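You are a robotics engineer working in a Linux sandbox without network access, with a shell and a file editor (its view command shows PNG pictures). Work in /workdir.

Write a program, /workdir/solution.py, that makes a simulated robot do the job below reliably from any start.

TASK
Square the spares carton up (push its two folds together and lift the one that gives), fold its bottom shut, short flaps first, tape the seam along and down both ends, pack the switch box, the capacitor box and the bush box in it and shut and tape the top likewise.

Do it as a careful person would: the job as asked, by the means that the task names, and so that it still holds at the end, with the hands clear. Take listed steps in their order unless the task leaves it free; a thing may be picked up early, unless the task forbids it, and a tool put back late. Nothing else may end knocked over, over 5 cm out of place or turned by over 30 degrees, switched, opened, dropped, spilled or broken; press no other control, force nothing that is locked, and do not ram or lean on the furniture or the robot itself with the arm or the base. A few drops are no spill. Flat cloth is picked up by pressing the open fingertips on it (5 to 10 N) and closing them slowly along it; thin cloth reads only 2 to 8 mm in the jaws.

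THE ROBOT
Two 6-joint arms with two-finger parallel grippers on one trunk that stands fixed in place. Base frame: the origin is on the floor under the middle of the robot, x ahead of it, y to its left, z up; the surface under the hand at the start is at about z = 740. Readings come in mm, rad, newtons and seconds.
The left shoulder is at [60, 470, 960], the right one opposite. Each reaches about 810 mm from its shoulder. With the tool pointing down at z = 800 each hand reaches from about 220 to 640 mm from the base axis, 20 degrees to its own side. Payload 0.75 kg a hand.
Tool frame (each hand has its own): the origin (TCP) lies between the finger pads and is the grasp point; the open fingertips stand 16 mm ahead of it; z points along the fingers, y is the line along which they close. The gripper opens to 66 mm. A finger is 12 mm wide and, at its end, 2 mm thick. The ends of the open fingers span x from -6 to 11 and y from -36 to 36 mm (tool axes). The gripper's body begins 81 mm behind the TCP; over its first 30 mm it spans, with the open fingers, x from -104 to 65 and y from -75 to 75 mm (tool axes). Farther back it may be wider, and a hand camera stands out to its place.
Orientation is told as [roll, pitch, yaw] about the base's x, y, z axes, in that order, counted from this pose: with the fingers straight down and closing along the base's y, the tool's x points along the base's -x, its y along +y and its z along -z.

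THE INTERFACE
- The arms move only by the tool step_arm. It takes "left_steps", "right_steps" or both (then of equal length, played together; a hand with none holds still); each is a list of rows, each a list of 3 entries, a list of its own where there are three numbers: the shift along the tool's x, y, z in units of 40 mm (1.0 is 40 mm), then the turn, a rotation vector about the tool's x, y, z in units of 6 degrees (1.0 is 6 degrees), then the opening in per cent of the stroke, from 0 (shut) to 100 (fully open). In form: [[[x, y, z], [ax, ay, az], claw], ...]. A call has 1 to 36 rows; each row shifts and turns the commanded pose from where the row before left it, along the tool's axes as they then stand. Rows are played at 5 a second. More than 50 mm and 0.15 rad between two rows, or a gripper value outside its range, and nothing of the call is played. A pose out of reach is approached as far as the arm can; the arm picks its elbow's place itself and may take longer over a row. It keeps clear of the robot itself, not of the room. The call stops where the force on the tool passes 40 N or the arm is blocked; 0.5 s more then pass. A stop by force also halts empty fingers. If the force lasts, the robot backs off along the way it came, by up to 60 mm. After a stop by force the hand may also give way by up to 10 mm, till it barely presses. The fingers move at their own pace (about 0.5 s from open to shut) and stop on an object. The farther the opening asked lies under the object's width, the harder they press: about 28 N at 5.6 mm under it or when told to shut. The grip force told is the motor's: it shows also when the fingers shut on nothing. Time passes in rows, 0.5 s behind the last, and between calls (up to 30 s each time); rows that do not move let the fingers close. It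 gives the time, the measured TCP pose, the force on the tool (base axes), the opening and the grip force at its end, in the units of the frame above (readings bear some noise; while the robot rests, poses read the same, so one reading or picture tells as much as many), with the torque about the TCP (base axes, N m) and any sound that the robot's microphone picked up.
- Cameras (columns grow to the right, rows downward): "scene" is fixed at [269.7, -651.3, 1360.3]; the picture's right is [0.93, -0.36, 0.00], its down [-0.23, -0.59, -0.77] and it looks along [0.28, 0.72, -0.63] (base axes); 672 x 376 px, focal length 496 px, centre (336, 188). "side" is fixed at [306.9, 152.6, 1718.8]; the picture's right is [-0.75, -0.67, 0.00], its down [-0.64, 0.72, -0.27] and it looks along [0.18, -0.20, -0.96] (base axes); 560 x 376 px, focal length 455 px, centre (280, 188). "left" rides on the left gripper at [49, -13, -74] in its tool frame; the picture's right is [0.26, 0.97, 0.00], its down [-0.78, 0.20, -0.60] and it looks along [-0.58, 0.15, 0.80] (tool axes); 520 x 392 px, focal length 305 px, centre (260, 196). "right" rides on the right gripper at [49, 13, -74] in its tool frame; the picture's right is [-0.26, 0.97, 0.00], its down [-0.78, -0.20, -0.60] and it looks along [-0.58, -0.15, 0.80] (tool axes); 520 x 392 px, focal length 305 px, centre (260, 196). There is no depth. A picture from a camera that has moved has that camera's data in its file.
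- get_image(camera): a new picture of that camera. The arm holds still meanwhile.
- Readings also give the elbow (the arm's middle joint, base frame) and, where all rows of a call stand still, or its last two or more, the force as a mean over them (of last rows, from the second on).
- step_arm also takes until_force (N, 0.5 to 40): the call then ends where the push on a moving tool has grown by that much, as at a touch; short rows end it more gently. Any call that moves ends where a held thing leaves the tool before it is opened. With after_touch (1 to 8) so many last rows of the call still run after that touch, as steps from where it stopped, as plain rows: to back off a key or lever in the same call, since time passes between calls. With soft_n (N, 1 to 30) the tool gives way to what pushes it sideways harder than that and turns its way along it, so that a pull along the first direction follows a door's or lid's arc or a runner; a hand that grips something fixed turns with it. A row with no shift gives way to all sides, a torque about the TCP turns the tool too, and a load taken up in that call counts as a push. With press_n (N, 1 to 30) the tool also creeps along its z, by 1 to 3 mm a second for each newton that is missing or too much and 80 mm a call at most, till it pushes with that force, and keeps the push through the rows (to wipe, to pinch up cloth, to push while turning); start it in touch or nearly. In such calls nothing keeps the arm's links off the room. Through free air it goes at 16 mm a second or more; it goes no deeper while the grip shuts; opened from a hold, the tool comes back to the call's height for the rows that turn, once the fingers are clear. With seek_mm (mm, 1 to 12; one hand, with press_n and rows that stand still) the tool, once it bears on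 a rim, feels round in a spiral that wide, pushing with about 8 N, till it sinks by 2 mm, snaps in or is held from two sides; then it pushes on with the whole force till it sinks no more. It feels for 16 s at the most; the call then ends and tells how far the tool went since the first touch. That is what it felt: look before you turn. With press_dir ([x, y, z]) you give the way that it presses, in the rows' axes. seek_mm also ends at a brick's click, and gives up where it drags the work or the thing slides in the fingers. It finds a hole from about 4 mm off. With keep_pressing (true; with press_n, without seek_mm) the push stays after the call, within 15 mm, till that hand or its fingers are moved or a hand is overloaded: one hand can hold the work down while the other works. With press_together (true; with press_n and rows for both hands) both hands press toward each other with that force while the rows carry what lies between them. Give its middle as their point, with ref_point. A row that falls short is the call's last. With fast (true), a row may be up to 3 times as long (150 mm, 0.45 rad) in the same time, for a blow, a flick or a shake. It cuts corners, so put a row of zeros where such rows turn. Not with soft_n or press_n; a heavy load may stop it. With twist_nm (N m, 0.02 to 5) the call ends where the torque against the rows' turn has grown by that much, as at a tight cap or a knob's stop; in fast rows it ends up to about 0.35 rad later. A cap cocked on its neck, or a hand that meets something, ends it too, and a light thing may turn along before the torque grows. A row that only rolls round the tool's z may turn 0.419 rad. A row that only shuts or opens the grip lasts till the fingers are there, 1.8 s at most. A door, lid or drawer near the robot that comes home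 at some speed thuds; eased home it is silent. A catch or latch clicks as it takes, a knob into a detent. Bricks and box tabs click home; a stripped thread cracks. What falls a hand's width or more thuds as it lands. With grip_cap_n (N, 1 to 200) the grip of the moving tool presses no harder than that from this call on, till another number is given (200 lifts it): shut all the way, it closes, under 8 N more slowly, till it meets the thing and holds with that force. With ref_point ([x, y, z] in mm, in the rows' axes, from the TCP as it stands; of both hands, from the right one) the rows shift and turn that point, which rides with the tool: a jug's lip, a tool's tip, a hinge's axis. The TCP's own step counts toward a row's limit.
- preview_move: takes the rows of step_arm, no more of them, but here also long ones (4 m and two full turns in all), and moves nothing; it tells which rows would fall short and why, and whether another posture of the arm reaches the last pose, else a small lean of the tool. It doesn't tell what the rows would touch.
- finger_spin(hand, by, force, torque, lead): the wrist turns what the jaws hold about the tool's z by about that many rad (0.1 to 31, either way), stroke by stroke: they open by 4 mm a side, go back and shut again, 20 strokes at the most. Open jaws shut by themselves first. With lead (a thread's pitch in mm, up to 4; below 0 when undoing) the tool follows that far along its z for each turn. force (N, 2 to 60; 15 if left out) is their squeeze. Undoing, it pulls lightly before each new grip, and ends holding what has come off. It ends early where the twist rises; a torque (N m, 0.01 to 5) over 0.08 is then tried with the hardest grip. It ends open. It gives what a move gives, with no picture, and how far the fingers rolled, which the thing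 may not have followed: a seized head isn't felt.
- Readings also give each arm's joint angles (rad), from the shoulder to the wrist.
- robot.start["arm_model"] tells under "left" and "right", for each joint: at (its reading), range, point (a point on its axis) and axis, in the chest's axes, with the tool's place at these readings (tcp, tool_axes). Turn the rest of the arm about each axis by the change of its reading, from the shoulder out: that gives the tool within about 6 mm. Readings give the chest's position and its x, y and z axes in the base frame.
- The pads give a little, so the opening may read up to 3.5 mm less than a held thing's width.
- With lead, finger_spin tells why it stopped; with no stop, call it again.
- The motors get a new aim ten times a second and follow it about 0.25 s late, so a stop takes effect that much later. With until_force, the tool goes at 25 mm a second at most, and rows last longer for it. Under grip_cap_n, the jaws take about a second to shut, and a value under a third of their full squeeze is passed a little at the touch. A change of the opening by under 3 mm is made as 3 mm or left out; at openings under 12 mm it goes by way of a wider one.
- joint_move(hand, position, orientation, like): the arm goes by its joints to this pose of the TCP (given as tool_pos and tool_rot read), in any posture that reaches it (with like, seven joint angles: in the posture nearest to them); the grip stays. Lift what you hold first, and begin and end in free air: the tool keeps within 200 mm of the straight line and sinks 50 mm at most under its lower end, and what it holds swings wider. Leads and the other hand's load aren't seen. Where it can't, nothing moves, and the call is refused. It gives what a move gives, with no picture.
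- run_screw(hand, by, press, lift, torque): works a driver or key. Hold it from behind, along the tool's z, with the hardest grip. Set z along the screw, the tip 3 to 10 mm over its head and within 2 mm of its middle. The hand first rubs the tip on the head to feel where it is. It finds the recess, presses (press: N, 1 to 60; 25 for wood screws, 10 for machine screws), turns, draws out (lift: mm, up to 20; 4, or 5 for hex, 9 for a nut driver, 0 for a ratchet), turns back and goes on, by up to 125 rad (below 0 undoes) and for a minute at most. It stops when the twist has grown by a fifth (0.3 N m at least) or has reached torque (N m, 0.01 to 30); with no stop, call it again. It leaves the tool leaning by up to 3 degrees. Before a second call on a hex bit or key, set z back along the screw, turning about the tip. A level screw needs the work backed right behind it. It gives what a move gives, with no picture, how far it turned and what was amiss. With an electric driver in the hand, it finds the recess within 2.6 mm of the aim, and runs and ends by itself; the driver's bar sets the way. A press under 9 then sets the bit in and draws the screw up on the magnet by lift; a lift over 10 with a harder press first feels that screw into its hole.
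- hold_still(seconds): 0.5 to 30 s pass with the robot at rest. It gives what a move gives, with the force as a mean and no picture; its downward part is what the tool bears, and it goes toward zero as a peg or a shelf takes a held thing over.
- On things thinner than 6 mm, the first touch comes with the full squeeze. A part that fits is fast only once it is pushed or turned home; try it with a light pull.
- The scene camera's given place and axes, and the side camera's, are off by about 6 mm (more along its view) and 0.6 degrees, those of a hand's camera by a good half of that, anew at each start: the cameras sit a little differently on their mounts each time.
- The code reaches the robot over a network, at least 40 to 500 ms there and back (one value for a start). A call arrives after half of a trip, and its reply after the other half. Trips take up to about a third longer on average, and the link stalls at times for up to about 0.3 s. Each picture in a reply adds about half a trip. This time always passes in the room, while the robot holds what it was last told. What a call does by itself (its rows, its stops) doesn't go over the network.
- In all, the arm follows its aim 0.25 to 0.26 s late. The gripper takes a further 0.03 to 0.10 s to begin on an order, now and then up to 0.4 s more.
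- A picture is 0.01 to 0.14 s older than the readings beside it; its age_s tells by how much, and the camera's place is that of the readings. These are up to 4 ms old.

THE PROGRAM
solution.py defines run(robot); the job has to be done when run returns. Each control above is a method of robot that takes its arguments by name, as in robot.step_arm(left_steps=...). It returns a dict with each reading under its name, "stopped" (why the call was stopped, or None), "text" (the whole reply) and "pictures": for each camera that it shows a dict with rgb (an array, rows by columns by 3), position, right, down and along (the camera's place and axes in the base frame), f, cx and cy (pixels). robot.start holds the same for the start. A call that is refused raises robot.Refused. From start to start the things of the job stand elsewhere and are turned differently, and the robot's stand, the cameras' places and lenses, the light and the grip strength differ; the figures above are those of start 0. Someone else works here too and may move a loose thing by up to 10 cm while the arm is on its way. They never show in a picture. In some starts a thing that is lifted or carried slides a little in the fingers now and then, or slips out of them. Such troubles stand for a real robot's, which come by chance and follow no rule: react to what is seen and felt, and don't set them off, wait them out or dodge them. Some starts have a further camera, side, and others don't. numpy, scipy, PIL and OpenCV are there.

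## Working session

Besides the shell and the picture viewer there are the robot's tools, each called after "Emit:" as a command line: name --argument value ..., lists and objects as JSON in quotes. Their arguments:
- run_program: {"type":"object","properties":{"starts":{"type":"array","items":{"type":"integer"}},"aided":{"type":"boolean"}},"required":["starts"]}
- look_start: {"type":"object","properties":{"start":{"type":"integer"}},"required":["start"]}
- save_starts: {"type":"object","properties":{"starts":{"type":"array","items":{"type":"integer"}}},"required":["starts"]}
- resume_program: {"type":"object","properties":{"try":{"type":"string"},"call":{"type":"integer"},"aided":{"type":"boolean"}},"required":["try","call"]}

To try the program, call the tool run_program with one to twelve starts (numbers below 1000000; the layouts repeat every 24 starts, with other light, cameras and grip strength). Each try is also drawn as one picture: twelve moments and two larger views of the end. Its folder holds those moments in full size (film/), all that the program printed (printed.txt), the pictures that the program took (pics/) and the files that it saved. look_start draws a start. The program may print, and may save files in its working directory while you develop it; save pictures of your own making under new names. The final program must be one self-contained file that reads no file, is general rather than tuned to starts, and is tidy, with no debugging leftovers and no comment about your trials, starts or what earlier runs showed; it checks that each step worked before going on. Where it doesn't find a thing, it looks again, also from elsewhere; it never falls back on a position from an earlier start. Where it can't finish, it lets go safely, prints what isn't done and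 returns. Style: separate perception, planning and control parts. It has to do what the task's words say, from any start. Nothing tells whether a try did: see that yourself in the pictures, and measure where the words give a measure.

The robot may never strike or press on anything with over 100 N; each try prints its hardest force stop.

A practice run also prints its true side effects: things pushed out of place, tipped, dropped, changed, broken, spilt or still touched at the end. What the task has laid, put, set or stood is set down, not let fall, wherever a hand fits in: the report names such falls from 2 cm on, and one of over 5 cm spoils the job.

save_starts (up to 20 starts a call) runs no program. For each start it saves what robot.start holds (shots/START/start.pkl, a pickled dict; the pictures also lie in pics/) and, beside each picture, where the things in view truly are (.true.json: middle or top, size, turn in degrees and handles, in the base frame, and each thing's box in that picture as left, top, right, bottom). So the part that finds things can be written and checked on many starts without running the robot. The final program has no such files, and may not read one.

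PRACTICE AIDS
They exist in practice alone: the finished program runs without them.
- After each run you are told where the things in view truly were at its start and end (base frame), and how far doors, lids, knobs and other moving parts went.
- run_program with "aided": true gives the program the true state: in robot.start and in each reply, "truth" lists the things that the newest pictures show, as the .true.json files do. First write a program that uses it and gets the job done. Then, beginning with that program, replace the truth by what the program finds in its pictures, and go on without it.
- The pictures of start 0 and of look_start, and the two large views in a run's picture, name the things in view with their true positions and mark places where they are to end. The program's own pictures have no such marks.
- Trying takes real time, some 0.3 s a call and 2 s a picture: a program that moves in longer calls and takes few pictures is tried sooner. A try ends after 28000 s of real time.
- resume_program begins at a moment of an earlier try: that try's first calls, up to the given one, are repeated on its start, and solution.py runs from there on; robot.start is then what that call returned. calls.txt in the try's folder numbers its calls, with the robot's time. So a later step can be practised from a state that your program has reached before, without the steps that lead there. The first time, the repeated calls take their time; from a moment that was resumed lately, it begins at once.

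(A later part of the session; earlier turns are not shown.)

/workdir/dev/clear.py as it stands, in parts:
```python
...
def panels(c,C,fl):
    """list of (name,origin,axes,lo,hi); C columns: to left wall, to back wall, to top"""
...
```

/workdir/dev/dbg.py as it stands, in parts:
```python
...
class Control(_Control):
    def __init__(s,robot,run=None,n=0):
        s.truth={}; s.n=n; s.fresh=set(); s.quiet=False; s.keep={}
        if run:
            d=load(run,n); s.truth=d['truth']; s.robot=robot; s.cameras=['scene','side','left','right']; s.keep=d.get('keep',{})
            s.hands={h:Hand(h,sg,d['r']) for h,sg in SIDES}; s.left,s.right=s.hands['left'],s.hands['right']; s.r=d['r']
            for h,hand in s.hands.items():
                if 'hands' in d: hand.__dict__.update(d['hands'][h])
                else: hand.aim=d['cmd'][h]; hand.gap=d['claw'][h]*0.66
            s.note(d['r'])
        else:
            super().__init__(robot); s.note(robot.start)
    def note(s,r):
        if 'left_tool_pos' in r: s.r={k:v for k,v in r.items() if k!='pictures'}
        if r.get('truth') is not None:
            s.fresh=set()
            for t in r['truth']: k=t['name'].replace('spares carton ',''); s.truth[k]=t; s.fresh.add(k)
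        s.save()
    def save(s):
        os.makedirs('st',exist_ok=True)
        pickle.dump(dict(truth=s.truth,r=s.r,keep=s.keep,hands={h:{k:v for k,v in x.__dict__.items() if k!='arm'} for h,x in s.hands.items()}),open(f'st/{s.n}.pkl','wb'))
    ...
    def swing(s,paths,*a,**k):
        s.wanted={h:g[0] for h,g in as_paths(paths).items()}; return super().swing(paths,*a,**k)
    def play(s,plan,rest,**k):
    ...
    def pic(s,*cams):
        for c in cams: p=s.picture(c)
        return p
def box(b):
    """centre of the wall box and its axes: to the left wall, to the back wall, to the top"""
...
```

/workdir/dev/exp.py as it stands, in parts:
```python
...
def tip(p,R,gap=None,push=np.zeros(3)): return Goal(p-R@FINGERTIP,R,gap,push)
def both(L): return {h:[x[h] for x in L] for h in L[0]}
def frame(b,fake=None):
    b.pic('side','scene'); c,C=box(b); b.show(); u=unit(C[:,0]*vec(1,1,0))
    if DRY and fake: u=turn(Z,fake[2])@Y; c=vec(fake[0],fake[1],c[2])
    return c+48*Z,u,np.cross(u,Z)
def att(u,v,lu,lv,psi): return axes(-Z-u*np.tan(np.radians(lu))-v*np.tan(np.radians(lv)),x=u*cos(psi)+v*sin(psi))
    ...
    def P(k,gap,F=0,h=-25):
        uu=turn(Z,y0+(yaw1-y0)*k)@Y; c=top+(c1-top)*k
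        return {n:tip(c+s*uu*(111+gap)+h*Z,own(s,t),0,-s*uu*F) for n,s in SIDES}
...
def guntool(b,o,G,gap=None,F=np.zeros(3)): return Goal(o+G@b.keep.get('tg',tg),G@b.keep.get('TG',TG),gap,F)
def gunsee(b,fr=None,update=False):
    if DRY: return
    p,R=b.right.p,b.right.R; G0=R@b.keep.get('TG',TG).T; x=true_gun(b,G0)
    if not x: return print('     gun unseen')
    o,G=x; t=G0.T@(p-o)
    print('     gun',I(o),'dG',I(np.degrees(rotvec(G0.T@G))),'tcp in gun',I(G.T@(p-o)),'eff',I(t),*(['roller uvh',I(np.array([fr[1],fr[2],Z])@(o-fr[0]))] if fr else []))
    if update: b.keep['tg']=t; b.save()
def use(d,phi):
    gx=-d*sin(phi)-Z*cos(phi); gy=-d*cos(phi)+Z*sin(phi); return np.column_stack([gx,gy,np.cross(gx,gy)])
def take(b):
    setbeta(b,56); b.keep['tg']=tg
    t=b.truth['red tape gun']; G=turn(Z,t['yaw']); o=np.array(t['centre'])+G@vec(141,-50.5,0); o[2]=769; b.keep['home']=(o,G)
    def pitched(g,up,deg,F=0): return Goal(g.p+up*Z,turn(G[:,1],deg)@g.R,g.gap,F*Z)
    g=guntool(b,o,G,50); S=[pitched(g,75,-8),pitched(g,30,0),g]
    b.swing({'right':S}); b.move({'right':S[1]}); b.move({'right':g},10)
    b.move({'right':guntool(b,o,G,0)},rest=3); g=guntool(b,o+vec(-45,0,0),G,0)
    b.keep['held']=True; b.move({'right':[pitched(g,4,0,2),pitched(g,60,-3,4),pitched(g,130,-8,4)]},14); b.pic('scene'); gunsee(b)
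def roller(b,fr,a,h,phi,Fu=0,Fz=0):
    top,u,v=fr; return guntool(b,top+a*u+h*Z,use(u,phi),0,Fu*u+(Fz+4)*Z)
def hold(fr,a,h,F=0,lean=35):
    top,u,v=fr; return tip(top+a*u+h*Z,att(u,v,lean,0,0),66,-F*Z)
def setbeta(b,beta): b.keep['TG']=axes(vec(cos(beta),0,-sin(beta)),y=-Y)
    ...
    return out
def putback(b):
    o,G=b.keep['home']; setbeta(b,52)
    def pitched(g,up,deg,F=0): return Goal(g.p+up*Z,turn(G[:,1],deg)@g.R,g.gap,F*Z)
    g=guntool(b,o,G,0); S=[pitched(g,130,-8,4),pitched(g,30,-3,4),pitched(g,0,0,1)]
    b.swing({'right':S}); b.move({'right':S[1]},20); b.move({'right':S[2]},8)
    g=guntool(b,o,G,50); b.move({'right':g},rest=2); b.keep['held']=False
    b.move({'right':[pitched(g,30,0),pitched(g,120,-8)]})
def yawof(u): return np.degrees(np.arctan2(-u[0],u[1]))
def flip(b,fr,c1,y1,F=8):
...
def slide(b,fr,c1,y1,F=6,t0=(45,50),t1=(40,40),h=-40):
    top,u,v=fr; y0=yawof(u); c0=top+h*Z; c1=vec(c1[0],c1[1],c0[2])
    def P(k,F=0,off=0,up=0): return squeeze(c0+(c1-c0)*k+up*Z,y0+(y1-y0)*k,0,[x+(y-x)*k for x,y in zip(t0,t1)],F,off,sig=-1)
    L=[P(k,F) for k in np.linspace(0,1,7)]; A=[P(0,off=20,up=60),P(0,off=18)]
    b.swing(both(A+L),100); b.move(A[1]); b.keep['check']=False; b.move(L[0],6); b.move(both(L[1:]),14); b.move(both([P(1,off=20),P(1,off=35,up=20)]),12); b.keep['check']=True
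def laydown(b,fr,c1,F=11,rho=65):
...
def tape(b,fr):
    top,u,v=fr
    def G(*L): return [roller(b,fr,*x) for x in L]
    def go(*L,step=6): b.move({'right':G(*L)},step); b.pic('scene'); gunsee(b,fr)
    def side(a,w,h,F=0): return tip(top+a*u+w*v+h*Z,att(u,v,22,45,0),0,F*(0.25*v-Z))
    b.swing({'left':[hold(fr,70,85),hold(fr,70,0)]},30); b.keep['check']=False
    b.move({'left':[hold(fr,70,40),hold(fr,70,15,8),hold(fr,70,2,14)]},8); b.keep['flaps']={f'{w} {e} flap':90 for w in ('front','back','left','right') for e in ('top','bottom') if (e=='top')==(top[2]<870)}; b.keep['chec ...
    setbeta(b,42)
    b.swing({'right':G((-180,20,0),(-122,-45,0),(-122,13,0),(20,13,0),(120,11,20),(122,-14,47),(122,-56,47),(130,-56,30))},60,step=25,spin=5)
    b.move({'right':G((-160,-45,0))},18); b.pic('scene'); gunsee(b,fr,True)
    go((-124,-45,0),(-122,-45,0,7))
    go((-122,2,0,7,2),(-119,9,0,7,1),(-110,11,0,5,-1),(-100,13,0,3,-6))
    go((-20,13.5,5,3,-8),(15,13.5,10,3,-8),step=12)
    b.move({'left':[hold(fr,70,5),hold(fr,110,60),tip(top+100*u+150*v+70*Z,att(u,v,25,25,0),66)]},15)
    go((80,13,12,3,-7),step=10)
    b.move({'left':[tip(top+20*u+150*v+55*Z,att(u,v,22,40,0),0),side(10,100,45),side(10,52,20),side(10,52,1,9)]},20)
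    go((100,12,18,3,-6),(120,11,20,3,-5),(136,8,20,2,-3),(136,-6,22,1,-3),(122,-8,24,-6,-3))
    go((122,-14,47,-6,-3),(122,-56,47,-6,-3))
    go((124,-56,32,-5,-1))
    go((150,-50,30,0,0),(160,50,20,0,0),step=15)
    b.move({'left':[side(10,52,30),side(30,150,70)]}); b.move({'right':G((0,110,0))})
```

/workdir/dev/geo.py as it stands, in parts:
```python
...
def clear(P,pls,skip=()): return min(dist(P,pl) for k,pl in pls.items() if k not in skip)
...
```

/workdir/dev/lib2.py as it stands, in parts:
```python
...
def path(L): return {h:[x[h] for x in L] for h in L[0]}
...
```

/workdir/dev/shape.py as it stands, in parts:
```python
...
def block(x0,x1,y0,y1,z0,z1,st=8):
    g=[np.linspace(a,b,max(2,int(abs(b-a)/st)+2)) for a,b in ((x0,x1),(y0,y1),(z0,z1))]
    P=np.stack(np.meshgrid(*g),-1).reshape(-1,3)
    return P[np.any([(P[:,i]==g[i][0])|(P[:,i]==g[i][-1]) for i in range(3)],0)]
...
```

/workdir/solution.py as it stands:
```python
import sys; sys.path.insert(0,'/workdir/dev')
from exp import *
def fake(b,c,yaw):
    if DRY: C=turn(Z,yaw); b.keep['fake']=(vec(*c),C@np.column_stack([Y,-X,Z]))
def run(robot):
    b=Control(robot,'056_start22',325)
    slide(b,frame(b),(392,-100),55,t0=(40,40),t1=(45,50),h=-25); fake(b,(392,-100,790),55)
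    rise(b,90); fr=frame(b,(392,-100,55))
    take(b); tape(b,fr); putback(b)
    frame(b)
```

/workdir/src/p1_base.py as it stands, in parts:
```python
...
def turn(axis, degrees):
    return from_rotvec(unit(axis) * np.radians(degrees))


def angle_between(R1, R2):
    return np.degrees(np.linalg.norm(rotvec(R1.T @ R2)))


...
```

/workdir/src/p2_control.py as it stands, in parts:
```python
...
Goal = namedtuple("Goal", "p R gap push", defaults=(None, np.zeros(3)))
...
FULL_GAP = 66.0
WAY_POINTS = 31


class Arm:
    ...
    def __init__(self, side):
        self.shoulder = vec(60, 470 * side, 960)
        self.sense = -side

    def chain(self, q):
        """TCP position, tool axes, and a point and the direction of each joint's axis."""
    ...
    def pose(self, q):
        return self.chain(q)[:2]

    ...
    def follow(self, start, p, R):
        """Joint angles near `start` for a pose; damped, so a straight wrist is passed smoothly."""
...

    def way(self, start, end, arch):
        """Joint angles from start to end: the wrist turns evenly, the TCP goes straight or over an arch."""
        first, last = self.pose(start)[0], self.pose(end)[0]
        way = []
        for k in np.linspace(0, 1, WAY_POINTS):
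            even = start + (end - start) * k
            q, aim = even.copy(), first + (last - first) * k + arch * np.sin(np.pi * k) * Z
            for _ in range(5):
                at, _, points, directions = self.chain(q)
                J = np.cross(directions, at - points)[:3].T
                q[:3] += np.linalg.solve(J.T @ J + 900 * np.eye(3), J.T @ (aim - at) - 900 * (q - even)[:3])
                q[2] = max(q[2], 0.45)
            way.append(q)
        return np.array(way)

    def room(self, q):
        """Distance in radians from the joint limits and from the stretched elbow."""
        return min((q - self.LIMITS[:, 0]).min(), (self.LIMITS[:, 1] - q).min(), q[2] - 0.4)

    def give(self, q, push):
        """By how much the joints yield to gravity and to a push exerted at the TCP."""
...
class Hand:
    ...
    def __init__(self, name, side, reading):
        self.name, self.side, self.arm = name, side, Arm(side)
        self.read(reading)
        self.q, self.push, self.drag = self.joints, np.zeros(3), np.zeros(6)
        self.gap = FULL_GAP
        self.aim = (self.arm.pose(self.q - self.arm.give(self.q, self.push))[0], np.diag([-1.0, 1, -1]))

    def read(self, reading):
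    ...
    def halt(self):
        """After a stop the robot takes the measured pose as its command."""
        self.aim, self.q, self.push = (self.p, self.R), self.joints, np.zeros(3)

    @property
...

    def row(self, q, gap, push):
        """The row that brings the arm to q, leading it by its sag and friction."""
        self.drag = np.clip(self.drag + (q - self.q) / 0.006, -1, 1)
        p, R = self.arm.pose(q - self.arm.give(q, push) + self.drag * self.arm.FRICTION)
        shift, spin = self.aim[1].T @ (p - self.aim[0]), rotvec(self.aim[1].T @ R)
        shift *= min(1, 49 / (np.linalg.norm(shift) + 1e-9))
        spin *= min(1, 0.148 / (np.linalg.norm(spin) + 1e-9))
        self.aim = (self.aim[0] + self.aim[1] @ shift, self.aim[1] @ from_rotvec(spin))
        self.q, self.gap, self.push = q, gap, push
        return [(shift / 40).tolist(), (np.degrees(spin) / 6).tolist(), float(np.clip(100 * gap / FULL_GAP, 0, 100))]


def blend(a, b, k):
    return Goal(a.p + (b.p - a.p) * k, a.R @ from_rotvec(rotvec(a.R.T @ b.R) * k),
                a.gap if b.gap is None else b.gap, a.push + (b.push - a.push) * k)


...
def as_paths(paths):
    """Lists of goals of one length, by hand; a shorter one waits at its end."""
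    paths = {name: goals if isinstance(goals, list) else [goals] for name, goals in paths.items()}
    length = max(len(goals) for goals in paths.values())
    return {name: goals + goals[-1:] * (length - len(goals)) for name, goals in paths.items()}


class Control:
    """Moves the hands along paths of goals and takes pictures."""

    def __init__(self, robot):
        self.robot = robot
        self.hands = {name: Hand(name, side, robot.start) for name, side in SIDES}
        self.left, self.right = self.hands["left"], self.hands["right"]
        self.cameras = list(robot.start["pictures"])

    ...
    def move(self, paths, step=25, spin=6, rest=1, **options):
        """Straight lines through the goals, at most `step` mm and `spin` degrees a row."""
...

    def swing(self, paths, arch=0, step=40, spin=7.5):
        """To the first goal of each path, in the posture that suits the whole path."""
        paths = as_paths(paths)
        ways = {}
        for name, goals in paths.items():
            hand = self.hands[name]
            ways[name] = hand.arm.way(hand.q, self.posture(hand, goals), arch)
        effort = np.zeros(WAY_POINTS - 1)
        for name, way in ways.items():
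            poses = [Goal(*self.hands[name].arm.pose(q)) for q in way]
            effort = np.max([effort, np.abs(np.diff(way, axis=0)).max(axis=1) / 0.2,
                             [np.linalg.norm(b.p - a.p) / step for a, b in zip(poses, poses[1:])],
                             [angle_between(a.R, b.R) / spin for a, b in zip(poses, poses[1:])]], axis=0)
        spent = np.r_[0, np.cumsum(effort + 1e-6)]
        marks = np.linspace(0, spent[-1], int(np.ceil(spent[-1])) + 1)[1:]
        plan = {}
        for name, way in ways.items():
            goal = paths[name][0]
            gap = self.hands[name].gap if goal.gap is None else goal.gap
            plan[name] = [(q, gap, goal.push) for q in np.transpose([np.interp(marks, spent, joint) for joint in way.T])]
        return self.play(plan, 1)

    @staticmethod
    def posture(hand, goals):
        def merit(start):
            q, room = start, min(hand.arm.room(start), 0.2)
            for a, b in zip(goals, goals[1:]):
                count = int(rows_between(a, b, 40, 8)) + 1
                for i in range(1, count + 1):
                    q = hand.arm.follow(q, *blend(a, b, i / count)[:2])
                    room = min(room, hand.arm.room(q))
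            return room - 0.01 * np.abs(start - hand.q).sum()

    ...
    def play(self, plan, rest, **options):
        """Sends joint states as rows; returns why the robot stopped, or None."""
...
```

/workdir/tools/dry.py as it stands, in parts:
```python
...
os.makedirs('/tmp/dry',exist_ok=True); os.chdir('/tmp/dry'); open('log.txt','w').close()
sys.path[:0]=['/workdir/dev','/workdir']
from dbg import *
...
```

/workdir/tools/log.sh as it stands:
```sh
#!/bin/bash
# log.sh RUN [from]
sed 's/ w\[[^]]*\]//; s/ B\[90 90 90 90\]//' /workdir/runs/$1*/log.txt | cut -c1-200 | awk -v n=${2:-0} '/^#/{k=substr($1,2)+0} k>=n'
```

```bash
cd /workdir; python - <<'E'
s=open('src/p2_control.py').read()
a=s.index("    def way(self"); b=s.index("    def room(self")
s=s[:a]+'''    def way(self, start, end, bulge):
        """Joint angles from start to end: the wrist turns evenly, the TCP goes straight or along a bow."""
        first, last = self.pose(start)[0], self.pose(end)[0]
        way = []
        for k in WAY_SHARES:
            even = start + (end - start) * k
            q, aim = even.copy(), first + (last - first) * k + bulge * (4 * k * (1 - k)) ** 0.7
            for _ in range(4):
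                at, _, points, directions = self.chain(q)
                J = np.cross(directions, at - points)[:3].T
                step = np.linalg.solve(J.T @ J + 900 * np.eye(3), J.T @ (aim - at) - 900 * (q - even)[:3])
                q[:3] = np.clip(q[:3] + np.clip(step, -0.4, 0.4), (-3, -1.75, 0.45), (3, 1.17, 3))
            way.append(q)
        return np.array(way)

'''+s[b:]
s=s.replace("WAY_POINTS = 31\n",'''WAY_SHARES = np.linspace(0, 1, 21)

Block = namedtuple("Block", "centre axes half")


def block_between(low, high):
    return Block((vec(*low) + high) / 2, np.eye(3), (vec(*high) - low) / 2)


def distance_to(block, points):
    outside = np.abs((points - block.centre) @ block.axes) - block.half
    return np.linalg.norm(np.maximum(outside, 0), axis=-1) + np.minimum(outside.max(axis=-1), 0)
''')
s=s.replace('''    def row(self, q, gap, push):''','''    def balls(self, q):
        """Centres and radii of balls that cover the forearm, the hand and what it carries."""
        p, R, points, _ = self.arm.chain(q)
        fingers = [(0, s * (self.gap / 2 + 0.6 * r), z, r) for s in (1, -1) for z, r in ((8, 8), (-20, 14), (-55, 22))]
        body = [(0, y, -96, 26) for y in (-55, -18, 18, 55)] + [
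            (-85, 0, -111, 38), (-40, 0, -130, 26), (50, -13 * self.side, -82, 22),
            (0, 0, -130, 45), (0, 0, -175, 38), (0, 0, -215, 38)]
        local = np.array(fingers + body + self.load)
        forearm = np.linspace(points[3], points[2], 6)
        return np.vstack([p + local[:, :3] @ R.T, forearm]), np.r_[local[:, 3], np.full(6, 36)]

    def row(self, q, gap, push):''')
s=s.replace("        self.gap = FULL_GAP\n","        self.gap, self.load, self.adrift = FULL_GAP, [], False\n")
s=s.replace('''        """After a stop the robot takes the measured pose as its command."""
        self.aim, self.q, self.push = (self.p, self.R), self.joints, np.zeros(3)
''','''        """After a stop the robot takes its pose of that moment, which isn't told, as its command."""
        self.q, self.push, self.drag = self.joints, -self.force, np.zeros(6)
        self.aim, self.adrift = self.arm.pose(self.q - self.arm.give(self.q, self.push)), True

    def realign(self):
        """At rest in free air, what is left between goal and reading is the error of the assumed command."""
        p, R = self.arm.pose(self.q)
        self.aim, self.adrift = (self.aim[0] + self.p - p, self.R @ R.T @ self.aim[1]), False
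''')
a=s.index("    def swing(self"); b=s.index("    @staticmethod\n    def posture")
s=s[:a]+'''    def swing(self, paths, step=40, spin=7.5):
        """Through free air to the first goal of each path, in the posture that suits the whole path."""
        paths = as_paths(paths)
        ways = self.clearest({name: self.posture(self.hands[name], goals) for name, goals in paths.items()})
        effort = np.zeros(len(WAY_SHARES) - 1)
        for name, way in ways.items():
            poses = [Goal(*self.hands[name].arm.pose(q)) for q in way]
            effort = np.max([effort, np.abs(np.diff(way, axis=0)).max(axis=1) / 0.2,
                             [np.linalg.norm(b.p - a.p) / step for a, b in zip(poses, poses[1:])],
                             [angle_between(a.R, b.R) / spin for a, b in zip(poses, poses[1:])]], axis=0)
        spent = np.r_[0, np.cumsum(effort + 1e-6)]
        marks = np.linspace(0, spent[-1], int(np.ceil(spent[-1])) + 1)[1:]
        plan = {}
        for name, way in ways.items():
            goal = paths[name][0]
            gap = self.hands[name].gap if goal.gap is None else goal.gap
            states = np.transpose([np.interp(marks, spent, joint) for joint in way.T])
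            plan[name] = [(q, gap, goal.push) for q in states]
        stop = self.play(plan, 1)
        for name in plan:
            if self.hands[name].adrift and not stop:
                self.hands[name].realign()
        return stop

    def clearest(self, ends):
        """Of several bows to the given joint angles, those that keep best clear of things and of each other."""
        def want(clearance, margin):
            ramp = np.minimum(clearance[0] + 120 * WAY_SHARES, clearance[-1] + 120 * WAY_SHARES[::-1])
            return (np.maximum(np.minimum(ramp, margin) - clearance, 0) ** 2).sum()

        def option(hand, bulge):
            way = hand.arm.way(hand.q, ends[hand.name], bulge) if hand.name in ends else [hand.q] * len(WAY_SHARES)
            balls = [hand.balls(q) for q in way]
            centres, radii = np.array([b[0] for b in balls]), balls[0][1]
            cost = sum(want((distance_to(block, centres) - radii).min(axis=1), 25) for block in self.obstacles())
            return cost + 0.2 * np.linalg.norm(bulge), way, centres, radii

        def joint_cost(pair):
            (cost_a, _, a, radii_a), (cost_b, _, b, radii_b) = pair
            apart = np.linalg.norm(a[:, :, None] - b[:, None], axis=3) - radii_a[:, None] - radii_b
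            return cost_a + cost_b + want(apart.min(axis=(1, 2)), 30)

        options = {name: [] for name in self.hands}
        for bulges in ([(0, 0, 0)], [(0, 0, 60), (0, 0, 120), (0, 70, 50)],
                       [(-70, 0, 100), (0, 0, 180), (-50, 90, 130), (0, 150, 60), (70, 0, 100), (-50, -70, 130)]):
            for name, hand in self.hands.items():
                if name in ends or not options[name]:
                    options[name] += [option(hand, vec(x, hand.side * y, z)) for x, y, z in bulges]
            best = min(((a, b) for a in options["left"] for b in options["right"]), key=joint_cost)
            if joint_cost(best) < 60:
                break
        return {name: chosen[1] for name, chosen in zip(self.hands, best) if name in ends}

'''+s[b:]
s=s.replace('''    def __init__(self, robot):
        self.robot = robot
''','''    def __init__(self, robot):
        self.robot, self.obstacles = robot, list
''')
open('src/p2_control.py','w').write(s)

s=open('dev/dbg.py').read()
s=s.replace("    def note(s,r):",'''    def blocks(s):
        B=[block_between((245,-900,700),(1000,900,740)),block_between((-400,-900,700),(160,900,835)),block_between((615,-250,700),(900,160,1005)),block_between((320,190,700),(610,370,780))]
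        K=s.keep
        if 'home' in K and not K.get('held'): o,G=K['home']; B.append(Block(o+G@vec(-141,50.5,0),G,vec(154,63,29)))
        x=K.get('fake') or box(s)
        if x:
            import clear; fl={n:t['now'] for n,t in s.truth.items() if 'flap' in n}; fl.update(K.get('flaps',{}))
            for n,o,A,lo,hi in clear.panels(*x,fl): B.append(Block(o+A@(vec(*lo)+hi)/2,A,(vec(*hi)-lo)/2))
        return B
    def note(s,r):''')
s=s.replace("            super().__init__(robot); s.note(robot.start)\n","            super().__init__(robot); s.note(robot.start)\n        s.obstacles=s.blocks\n")
s=s.replace("s.wanted={h:g[0] for h,g in as_paths(paths).items()}; return super().swing(paths,*a,**k)","""s.wanted={h:g[0] for h,g in as_paths(paths).items()}; s.right.load=[]
        if s.keep.get('held'): s.right.load=[(*(s.keep['TG'].T@(vec(*c)-s.keep['tg'])),r) for c,r in (((-105,60,0),60),((-20,10,0),38),((-60,15,0),35),((-280,33,0),24),((-235,33,0),24))]
        return super().swing(paths,**k)""")
open('dev/dbg.py','w').write(s)

s=open('dev/exp.py').read()
s=s.replace("b.move(both([P(1,off=20),P(1,off=35,up=20)]),12)","b.move(both([P(1,off=16),P(1,off=18,up=25)]),12)")
s=s.replace("""    b.move({'left':[hold(fr,70,5),hold(fr,110,60),tip(top+100*u+150*v+70*Z,att(u,v,25,25,0),66)]},15)
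    go((80,13,12,3,-7),step=10)
    b.move({'left':[tip(top+20*u+150*v+55*Z,att(u,v,22,40,0),0),side(10,100,45),side(10,52,20),side(10,52,1,9)]},20)""","""    b.move({'left':[hold(fr,70,5),hold(fr,110,60),hold(fr,170,80)]},15)
    A=[tip(top+20*u+150*v+55*Z,att(u,v,22,40,0),0),side(10,100,45),side(10,52,20),side(10,52,1,9)]
    b.swing({'left':A}); go((80,13,12,3,-7),step=10); b.move({'left':A[1:]},20)""")
open('dev/exp.py','w').write(s)
E
sed -i 's/rise(b,90); fr=/fr=/' solution.py; sed -i "s/take(b); tape/b.swing({'left':hold(fr,70,85)}); take(b); tape/" solution.py; time python tools/dry.py 056_start22 325 | cut -c1-200 | grep -v '^#'
```

```text
Q 340 r.gun|table:1
Q 351 l.d405|r.gun:5
Q 353 l.d405|r.gun:5 l.d405|r.rail:17
Q 370 r.gun|table:-0
Q 371 r.gun|table:-0
real	0m9.521s
user	0m9.399s
sys	0m0.160s
```

```bash
cd /workdir; sed -i 's/go((-20,13.5,5,3,-8),(15,13.5,10,3,-8),step=12)/go((-30,13.5,3,3,-8),(0,13.5,5,3,-8),step=12)/' dev/exp.py; python tools/dry.py 056_start22 325 | cut -c1-200 | grep -v '^#'
```

```text
Q 340 r.gun|table:1
Q 370 r.gun|table:-0
Q 371 r.gun|table:-0
```

Emit:
resume_program --try "056_start22" --call 325 --aided true

```text
start 22: the program ran to its end; ended at 905 s after 49 calls; force stops 1, the hardest at 40 N; side effects: work shorts was pushed out of place; picture: runs/057_start22/film.png
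truly, at the start (base frame, mm): spares carton middle [452.0, 30.0, 742.0], turned -90.0 degrees; switch box middle [537.0, 285.0, 762.0], turned -87.0 degrees; spares carton inside top [410.0, 30.0, 818.0], turned -90.0 degrees; capacitor box middle [367.0, 285.0, 761.0], turned -93.0 degrees; bush box middle [452.0, 285.0, 759.0], turned -90.0 degrees; spares tray middle [452.0, 285.0, 746.0], turned -90.0 degrees; spares carton back bottom flap middle [366.0, -120.0, 751.0], turned to 0.0 degrees (shut 90.0, open 0.0); spares carton front bottom flap middle [366.0, 30.0, 742.0], turned to 0.0 degrees (shut 90.0, open 0.0); spares carton left bottom flap middle [370.0, 65.0, 748.0], turned to 0.0 degrees (shut 90.0, open 0.0); spares carton back wall middle [452.0, -120.0, 751.0], turned to 178.0 degrees (shut 90.0, open 0.0); spares carton left wall middle [452.0, 65.0, 748.0], turned to 2.0 degrees (shut 90.0, open 0.0); spares carton back top flap middle [539.0, -120.0, 751.0], turned to 0.0 degrees (shut 90.0, open 0.0); spares carton front top flap middle [539.0, 30.0, 742.0], turned to 0.0 degrees (shut 90.0, open 0.0); spares carton left top flap middle [535.0, 65.0, 748.0], turned to 0.0 degrees (shut 90.0, open 0.0); leaflet middle [742.0, -45.0, 873.0], turned -90.0 degrees; red tape gun middle [472.0, -375.0, 769.0], turned 0.0 degrees
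truly, at the end (base frame, mm): spares carton middle [419.0, -62.0, 790.0], turned -35.0 degrees; red tape gun middle [505.0, -353.0, 772.0], turned 7.0 degrees; spares carton front top flap middle [397.0, -93.0, 838.0], turned to 89.9 degrees (shut 90.0, open 0.0); spares carton left top flap middle [315.0, -83.0, 834.0], turned to 89.7 degrees (shut 90.0, open 0.0); spares carton right wall middle [466.0, -190.0, 790.0], turned to 89.7 degrees (shut 90.0, open 0.0); spares carton right top flap middle [435.0, -168.0, 834.0], turned to 89.7 degrees (shut 90.0, open 0.0); spares carton front bottom flap middle [397.0, -93.0, 742.0], turned to 90.0 degrees (shut 90.0, open 0.0); spares carton back top flap middle [353.0, -157.0, 838.0], turned to 89.8 degrees (shut 90.0, open 0.0); spares carton left wall middle [283.0, -61.0, 790.0], turned to 89.7 degrees (shut 90.0, open 0.0); spares carton back wall middle [331.0, -188.0, 790.0], turned to 90.3 degrees (shut 90.0, open 0.0); spares tray middle [452.0, 285.0, 746.0], turned -90.0 degrees; leaflet middle [742.0, -45.0, 873.0], turned -90.0 degrees; blue work shorts middle [751.0, -427.0, 745.0], its own corners (two of the hem, then the upper outer ends) [[574.0, -210.0, 742.0], [553.0, -222.0, 746.0], [994.0, -416.0, 751.0], [1000.0, -420.0, 744.0]], the middle of its top edge [957.0, -612.0, 747.0], 51% lying open
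truly, parts that move: spares carton back bottom flap turns from 90 (shut) to 0 (open) degrees: 0 at the start, 0 to 0 on the way, 0 at the end; spares carton front bottom flap turns from 90 (shut) to 0 (open) degrees: 0 at the start, 0 to 90 on the way, 90 at the end; spares carton left bottom flap turns from 90 (shut) to 0 (open) degrees: 0 at the start, 0 to 0 on the way, 0 at the end; spares carton back wall turns from 90 (shut) to 0 (open) degrees: 178 at the start, 90.3 to 178 on the way, 90.3 at the end; spares carton left wall turns from 90 (shut) to 0 (open) degrees: 2 at the start, 2 to 89.7 on the way, 89.7 at the end; spares carton back top flap turns from 90 (shut) to 0 (open) degrees: 0 at the start, -58.9 to 90.3 on the way, 89.8 at the end; spares carton front top flap turns from 90 (shut) to 0 (open) degrees: 0 at the start, -52.5 to 90.3 on the way, 89.9 at the end; spares carton left top flap turns from 90 (shut) to 0 (open) degrees: 0 at the start, 0 to 90 on the way, 89.7 at the end
```

```bash
cd /workdir; tools/log.sh 057 | sed 's/ a[0-9]* B\[[^]]*\]//; s/ T\[.*//'
```

```text
#327 800s || [372 -35 790] y19
#328 807s |l [327 104 882] e[1 2 -2] F[-2 2 0] |r [417 -173 885] e[-1 -2 2] F[-2 0 0] || [372 -35 790] y19
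#329 809s |l [328 100 821] e[2 0 -2] F[-1 1 2] |r [418 -172 824] e[0 -3 1] F[0 -1 0] || [372 -35 790] y19
#330 810s |l [336 91 818] e[4 8 -5] F[-5 10 2] |r [415 -158 823] e[3 -6 0] F[1 -8 0] || [372 -36 790] y19
#331 814s |l [293 -29 824] e[2 0 0] F[-6 7 1] |r [494 -171 829] e[2 -1 4] F[-1 -5 1] || [375 -124 790] y55
#332 816s |l [278 -18 846] e[1 1 -4] F[1 -1 -2] |r [507 -182 849] e[0 -1 -1] F[0 0 -2] || [375 -124 790] y55
#334 816s || [375 -124 790] y55
#335 819s |l [312 -78 934] e[1 1 -2] F[-3 4 -1] || [375 -124 790] y55
#336 824s |r [428 -400 834] e[-2 -1 0] F[-3 0 1] || [375 -124 790] y55
#337 826s |r [429 -402 790] e[-1 -2 1] F[-2 0 1] || [375 -124 790] y55
#338 827s |r [430 -402 760] e[-1 -2 1] F[-1 -2 3] || [375 -124 790] y55
#339 829s |r [430 -402 760] e[-1 -2 1] F[-1 -1 1] o22 || [375 -124 790] y55
#340 832s |r [382 -398 887] e[-3 2 -2] F[3 2 -4] o22 || [375 -124 790] y55
     gun [569 -408 926] dG [1 -1 1] tcp in gun [-187 34 -7] eff [-188 30 -11]
#342 834s |l [312 -78 934] e[2 0 -2] F[-1 3 0] || [375 -124 790] y55
#343 837s |l [314 -78 860] e[3 1 7] F[-3 8 23] || [375 -124 790] y55
#344 844s |r [552 -239 1045] e[-3 1 0] F[-5 -1 -5] o22 || [375 -124 790] y55
#345 846s |r [537 -228 982] e[-1 0 2] F[1 0 -3] o22 || [375 -124 790] y55
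     gun [481 -244 804] dG [0 -13 0] tcp in gun [-184 36 -4] eff [-179 35 -45] roller uvh [-156 -36 -34]
   SOUND heard: rip
#347 850s |r [526 -175 972] e[-4 3 1] F[2 -4 -4] o22 || [375 -124 790] y55
     gun [478 -199 792] dG [-1 -13 2] tcp in gun [-184 36 -5] eff [-180 29 -46] roller uvh [-128 -2 -46]
   SOUND heard: rip, rip
#349 854s |r [515 -171 1030] e[4 -5 0] F[8 -1 1] o22 || [375 -124 790] y55
     gun [470 -193 848] dG [-2 -12 2] tcp in gun [-185 36 -5] eff [-181 29 -44] roller uvh [-117 -1 11]
   SOUND heard: snap
#351 857s |r [408 -94 1022] e[-10 4 -10] F[4 3 0] o22 || [375 -124 790] y55
     gun [347 -157 856] dG [3 -26 2] tcp in gun [-185 33 -2] eff [-167 28 -81] roller uvh [4 -43 18]
#353 861s |l [231 -20 928] e[2 1 -3] F[1 -4 -1] || [375 -124 790] y55
#354 864s |l [449 22 904] e[2 1 -1] F[-4 2 0] || [375 -124 790] y55
#355 867s |r [323 -37 1023] e[-11 3 -10] F[-2 -4 -2] o22 || [375 -124 790] y55
     gun [284 -113 858] dG [0 -25 2] tcp in gun [-184 30 -2] eff [-166 23 -81] roller uvh [81 -44 20]
#357 870s |l [402 -64 854] e[3 0 4] F[-2 2 15] || [375 -124 790] y55
#358 875s |r [268 4 1005] e[0 -2 -2] F[-3 2 -2] o22 || [375 -124 790] y55
     gun [249 -81 845] dG [3 -26 0] tcp in gun [-181 28 -1] eff [-162 30 -80] roller uvh [128 -37 7]
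#360 880s |r [218 46 936] e[4 1 7] F[-2 5 4] o22 || [375 -125 790] y55
     gun [239 -85 816] dG [2 -34 2] tcp in gun [-177 29 -1] eff [-148 24 -98] roller uvh [133 -47 -22]
#362 883s |r [243 26 963] e[-4 4 11] F[-3 8 1] o22 || [375 -125 790] y55
     gun [236 -87 823] dG [1 -35 3] tcp in gun [-178 29 0] eff [-148 22 -101] roller uvh [135 -49 -15]
#364 887s |r [245 21 1065] e[-3 -1 -3] F[-1 0 -5] o22 || [375 -125 790] y55
     gun [217 -75 911] dG [2 -31 3] tcp in gun [-181 29 -1] eff [-156 22 -93] roller uvh [157 -51 73]
#366 889s |l [442 27 914] e[2 0 -4] F[4 -3 -1] || [375 -125 790] y55
#367 892s |r [427 -110 1126] e[-3 -2 -1] F[-3 -3 -6] o22 || [375 -125 790] y55
#368 898s |r [434 -398 853] e[-4 -1 -1] F[-1 0 -3] o22 || [375 -125 790] y55
#369 899s |r [438 -398 758] e[-1 0 4] F[-5 -1 5] o22 || [375 -125 790] y55
#370 901s |r [460 -393 754] e[21 4 31] F[-10 -2 35] o22 || [375 -125 790] y55
   STOPPED stopped in row 2 (right hand): the force on the tool passed its limit at 40 N (the readings are from after the stop); the commanded pose is now the measured one
#371 902s |r [462 -395 754] e[23 2 30] F[1 2 2] || [375 -125 790] y55
#372 904s |r [436 -393 844] e[-2 4 1] F[2 0 -2] || [375 -125 790] y55
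#374 904s || [375 -125 790] y55
```

View /workdir/runs/057_start22/film.png

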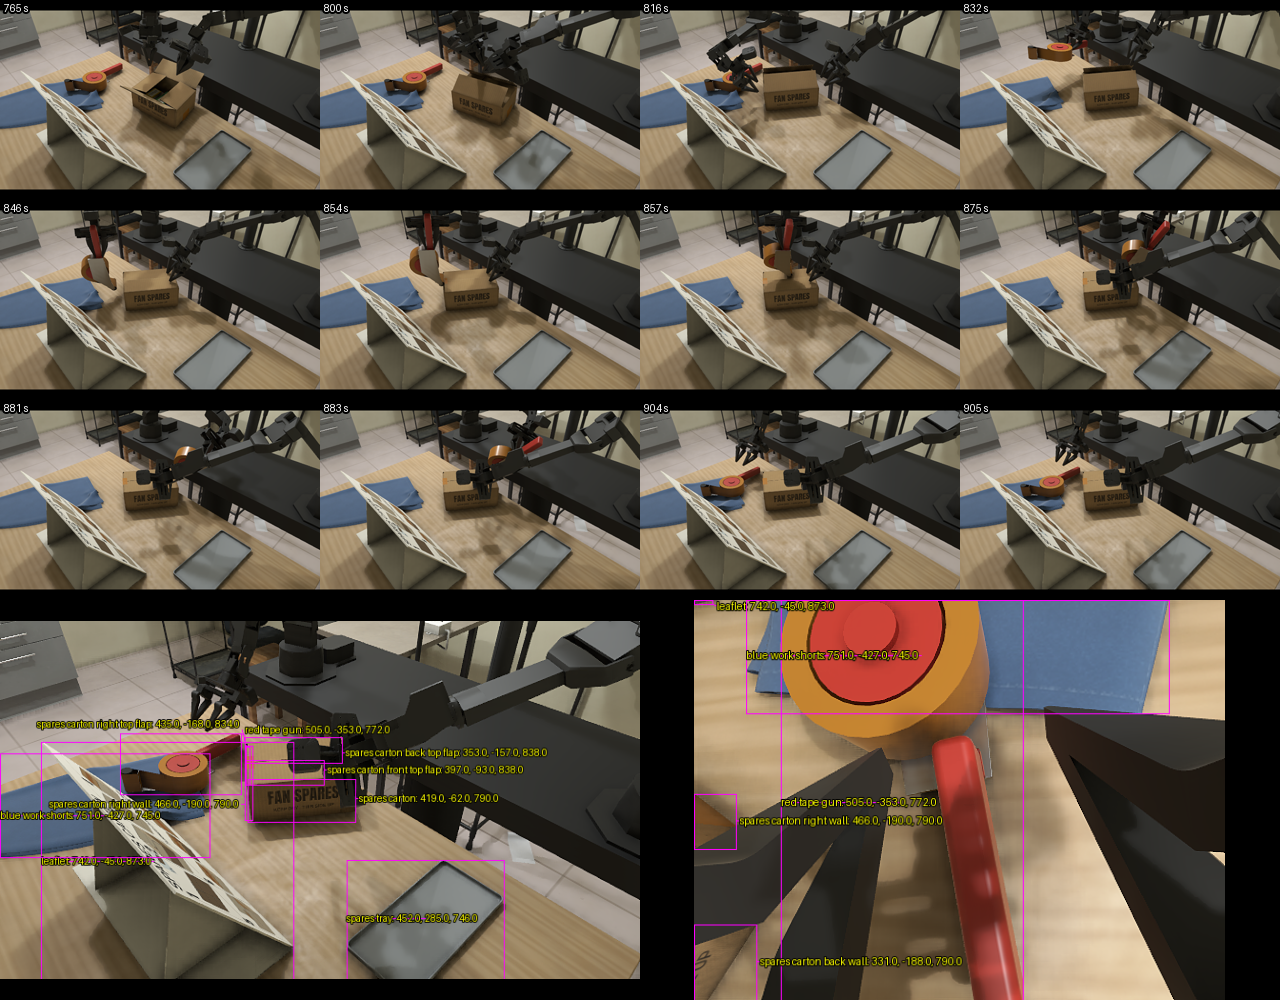

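```bash
cd /workdir
python - <<'E'
s=open('dev/exp.py').read()
s=s.replace("    if update: b.keep['tg']=t; b.save()","    if update: b.keep['tg']=G.T@(p-o); b.keep['TG']=G.T@R; b.save()")
a=s.index("def take(b)"); e=s.index("def roller(")
s=s[:a]+'''def take(b):
    setbeta(b,56); b.keep['tg']=tg
    t=b.truth['red tape gun']; G=turn(Z,t['yaw']); o=np.array(t['centre'])+G@vec(141,-50.5,0); o[2]=769; b.keep['home']=(o,G)
    def up(g,dz,gap,F=0,back=0): return Goal(g.p+dz*Z-back*G[:,0],g.R,gap,F*Z)
    g=guntool(b,o,G,50); S=[up(g,75,50),up(g,30,50),g]
    b.swing({'right':S}); b.move({'right':S[1]}); b.move({'right':g},10)
    b.move({'right':up(g,0,0)},rest=5,grip_cap_n=10); b.pic('right'); b.keep['held']=True
    b.move({'right':up(g,30,0,2,10)},10); b.pic('right'); gunsee(b)
    b.move({'right':up(g,65,0,3,35)},10,rest=2); b.pic('right'); gunsee(b)
    b.move({'right':up(g,65,0,3,35)},rest=2,grip_cap_n=200); setbeta(b,42)
    b.move({'right':up(g,150,0,4,45)},14); b.pic('scene','right'); gunsee(b,None,True)
'''+s[e:]
a=s.index("def putback(b)"); e=s.index("def yawof(")
s=s[:a]+'''def putback(b):
    o,G=b.keep['home']; g=Goal(o+G@b.keep['tg'],G@TG,0)
    def up(dz,gap,F=0,back=0): return Goal(g.p+dz*Z-back*G[:,0],g.R,gap,F*Z)
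    S=[up(130,0,4),up(55,0,4),up(30,0,2),up(0,0,0)]
    b.swing({'right':S},step=25,spin=5); b.move({'right':S[1]},20); b.move({'right':S[2:]},8)
    b.move({'right':up(0,50)},rest=2); b.keep['held']=False
    b.move({'right':up(100,50)})
'''+s[e:]
s=s.replace("    setbeta(b,42)\n    b.swing({'right':G(","    b.swing({'right':G(")
s=s.replace("b.move({'right':G((-160,-45,0))},18); b.pic('scene'); gunsee(b,fr,True)","b.pic('scene','right'); gunsee(b,fr,True); b.move({'right':G((-160,-45,0))},18); b.pic('scene'); gunsee(b,fr)")
open('dev/exp.py','w').write(s)
E
cat > solution.py <<'E'
import sys; sys.path.insert(0,'/workdir/dev')
from exp import *
def run(robot):
    b=Control(robot,'057_start22',335)
    fr=frame(b); take(b); tape(b,fr); putback(b)
    b.swing({'left':Goal(vec(330,250,1000),np.diag([-1.,1,-1]))}); frame(b)
E
python tools/dry.py 057_start22 335 | cut -c1-200 | grep -v '^#'
```

```text
   UNREACH 339 right [431 -400 789] [1 1 2] 4.3 room 0.71 [ 0.2  0.3  2.4 -1.9  0.1 -1.1]
   UNREACH 348 right [386 -404 909] [-2 16 1] 16.5 room 0.03 [ 0.2 -0.2  2.5 -3.  -0.3  0.3]
Q 353 l.finger|left top flap:-0 l.finger|front top flap:-0
Q 356 l.finger|left top flap:-0 l.finger|front top flap:-0
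Q 358 l.finger|left top flap:-0 l.finger|front top flap:-0
Q 360 l.finger|left top flap:-0 l.finger|front top flap:-0
Q 362 l.finger|left top flap:-0 l.finger|front top flap:-0
Q 364 l.finger|front top flap:-1 l.finger|left top flap:1
Q 368 l.finger|front wall:-1 l.finger|front top flap:1
Q 369 l.finger|front wall:-1 l.finger|front top flap:1
Q 371 l.finger|front wall:-1 l.finger|front top flap:1
Q 373 l.finger|front wall:-1 l.finger|front top flap:1
Q 375 l.finger|front wall:-1 l.finger|front top flap:1
   UNREACH 380 right [431 -400 814] [1 -1 1] 4.1 room 0.43 [ 0.2  0.2  2.4 -0.6  0.  -2.5]
Q 381 r.gun|table:-20

   UNREACH 381 right [431 -400 759] [0 0 0] 13.1 room 0.03 [ 0.2  0.4  2.4  0.2 -0.3 -3. ]
Q 382 r.gun|table:-20

   UNREACH 382 right [431 -400 759] [0 0 0] 13.0 room 0.03 [ 0.2  0.4  2.4  0.2 -0.3 -3. ]
   UNREACH 383 right [431 -400 859] [0 -1 0] 2.8 room 0.03 [ 0.2  0.1  2.4 -0.1  0.1 -3. ]
```

```bash
cd /workdir; python - <<'E'
s=open('dev/exp.py').read()
a=s.index("def take(b)"); e=s.index("def roller(")
s=s[:a]+'''def take(b):
    setbeta(b,56); b.keep['tg']=tg
    t=b.truth['red tape gun']; G=turn(Z,t['yaw']); o=np.array(t['centre'])+G@vec(141,-50.5,0); o[2]=769; b.keep['home']=(o,G)
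    g=guntool(b,o,G,50)
    def up(dz,pitch,gap,F=0,back=0): return Goal(g.p+dz*Z-back*G[:,0],turn(G[:,1],-pitch)@g.R,gap,F*Z)
    S=[up(45,10,50),up(0,0,50),up(25,6,0,2,8),up(45,14,0,3,25),up(95,28,0,4,35)]
    b.swing({'right':S}); b.move({'right':S[1]},10)
    b.move({'right':up(0,0,0)},rest=5,grip_cap_n=10); b.pic('right'); b.keep['held']=True
    b.move({'right':S[2]},10); b.pic('right'); gunsee(b)
    b.move({'right':S[3]},10,rest=2); b.pic('right'); gunsee(b)
    b.move({'right':S[3]},rest=2,grip_cap_n=200); setbeta(b,42)
    b.move({'right':S[4]},14); b.pic('scene','right'); gunsee(b,None,True)
'''+s[e:]
a=s.index("def putback(b)"); e=s.index("def yawof(")
s=s[:a]+'''def putback(b):
    o,G=b.keep['home']; g=Goal(o+G@b.keep['tg'],G@TG,0)
    def up(dz,pitch,gap,F=0): return Goal(g.p+dz*Z,turn(G[:,1],-pitch)@g.R,gap,F*Z)
    S=[up(95,28,0,4),up(35,12,0,4),up(18,6,0,2),up(0,0,0,0)]
    b.swing({'right':S},step=25,spin=5); b.move({'right':S[1]},20); b.move({'right':S[2:]},8)
    b.move({'right':up(0,0,50)},rest=2); b.keep['held']=False
    b.move({'right':up(45,10,50)})
'''+s[e:]
open('dev/exp.py','w').write(s)
s=open('src/p2_control.py').read()
s=s.replace('''                    q = hand.arm.follow(q, *blend(a, b, i / count)[:2])
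                    room = min(room, hand.arm.room(q))''','''                    goal = blend(a, b, i / count)
                    q = hand.arm.follow(q, goal.p, goal.R)
                    room = min(room, hand.arm.room(q) - 0.02 * angle_between(hand.arm.pose(q)[1], goal.R))''')
open('src/p2_control.py','w').write(s)
E
python tools/dry.py 057_start22 335 | cut -c1-200 | grep -v '^#' | grep -v l.finger
```

```text
Q 380 r.gun|table:-20
Q 381 r.gun|table:-20
```

Emit:
resume_program --try "057_start22" --call 335 --aided true

```text
start 22: the program ran to its end; ended at 918 s after 50 calls; force stops 0; side effects: work shorts was pushed out of place; picture: runs/058_start22/film.png
truly, at the start (base frame, mm): spares carton middle [452.0, 30.0, 742.0], turned -90.0 degrees; switch box middle [537.0, 285.0, 762.0], turned -87.0 degrees; spares carton inside top [410.0, 30.0, 818.0], turned -90.0 degrees; capacitor box middle [367.0, 285.0, 761.0], turned -93.0 degrees; bush box middle [452.0, 285.0, 759.0], turned -90.0 degrees; spares tray middle [452.0, 285.0, 746.0], turned -90.0 degrees; spares carton back bottom flap middle [366.0, -120.0, 751.0], turned to 0.0 degrees (shut 90.0, open 0.0); spares carton front bottom flap middle [366.0, 30.0, 742.0], turned to 0.0 degrees (shut 90.0, open 0.0); spares carton left bottom flap middle [370.0, 65.0, 748.0], turned to 0.0 degrees (shut 90.0, open 0.0); spares carton back wall middle [452.0, -120.0, 751.0], turned to 178.0 degrees (shut 90.0, open 0.0); spares carton left wall middle [452.0, 65.0, 748.0], turned to 2.0 degrees (shut 90.0, open 0.0); spares carton back top flap middle [539.0, -120.0, 751.0], turned to 0.0 degrees (shut 90.0, open 0.0); spares carton front top flap middle [539.0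, 30.0, 742.0], turned to 0.0 degrees (shut 90.0, open 0.0); spares carton left top flap middle [535.0, 65.0, 748.0], turned to 0.0 degrees (shut 90.0, open 0.0); leaflet middle [742.0, -45.0, 873.0], turned -90.0 degrees; red tape gun middle [472.0, -375.0, 769.0], turned 0.0 degrees
truly, at the end (base frame, mm): spares carton middle [419.0, -62.0, 790.0], turned -35.0 degrees; switch box middle [367.0, -141.0, 761.0], turned -131.0 degrees; bush box middle [421.0, -175.0, 762.0], turned -132.0 degrees; red tape gun middle [478.0, -371.0, 772.0], turned 8.0 degrees; spares carton right wall middle [467.0, -190.0, 790.0], turned to 89.7 degrees (shut 90.0, open 0.0); spares carton right top flap middle [435.0, -168.0, 834.0], turned to 89.7 degrees (shut 90.0, open 0.0); spares carton back wall middle [331.0, -188.0, 790.0], turned to 90.3 degrees (shut 90.0, open 0.0); spares carton right bottom flap middle [435.0, -168.0, 745.0], turned to 89.7 degrees (shut 90.0, open 0.0); spares carton back top flap middle [353.0, -157.0, 838.0], turned to 90.0 degrees (shut 90.0, open 0.0); spares carton back bottom flap middle [353.0, -157.0, 742.0], turned to 90.0 degrees (shut 90.0, open 0.0); spares tray middle [452.0, 285.0, 746.0], turned -90.0 degrees; spares carton front top flap middle [397.0, -93.0, 838.0], turned to 90.0 degrees (shut 90.0, open 0.0); blue work shorts middle [751.0, -427.0, 745.0], its own corners (two of the hem, then the upper outer ends) [[573.0, -211.0, 742.0], [548.0, -234.0, 743.0], [994.0, -416.0, 751.0], [1000.0, -420.0, 744.0]], the middle of its top edge [957.0, -612.0, 747.0], 51% lying open; spares carton left top flap middle [315.0, -83.0, 834.0], turned to 89.7 degrees (shut 90.0, open 0.0); spares carton left wall middle [284.0, -61.0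, 790.0], turned to 89.7 degrees (shut 90.0, open 0.0)
truly, parts that move: spares carton back bottom flap turns from 90 (shut) to 0 (open) degrees: 0 at the start, 0 to 90 on the way, 90 at the end; spares carton front bottom flap turns from 90 (shut) to 0 (open) degrees: 0 at the start, 0 to 90 on the way, 90 at the end; spares carton left bottom flap turns from 90 (shut) to 0 (open) degrees: 0 at the start, 0 to 89.7 on the way, 89.7 at the end; spares carton back wall turns from 90 (shut) to 0 (open) degrees: 178 at the start, 90.3 to 178 on the way, 90.3 at the end; spares carton left wall turns from 90 (shut) to 0 (open) degrees: 2 at the start, 2 to 89.7 on the way, 89.7 at the end; spares carton back top flap turns from 90 (shut) to 0 (open) degrees: 0 at the start, 0 to 90.3 on the way, 90 at the end; spares carton front top flap turns from 90 (shut) to 0 (open) degrees: 0 at the start, 0 to 90.3 on the way, 90 at the end; spares carton left top flap turns from 90 (shut) to 0 (open) degrees: 0 at the start, 0 to 90 on the way, 89.7 at the end
```

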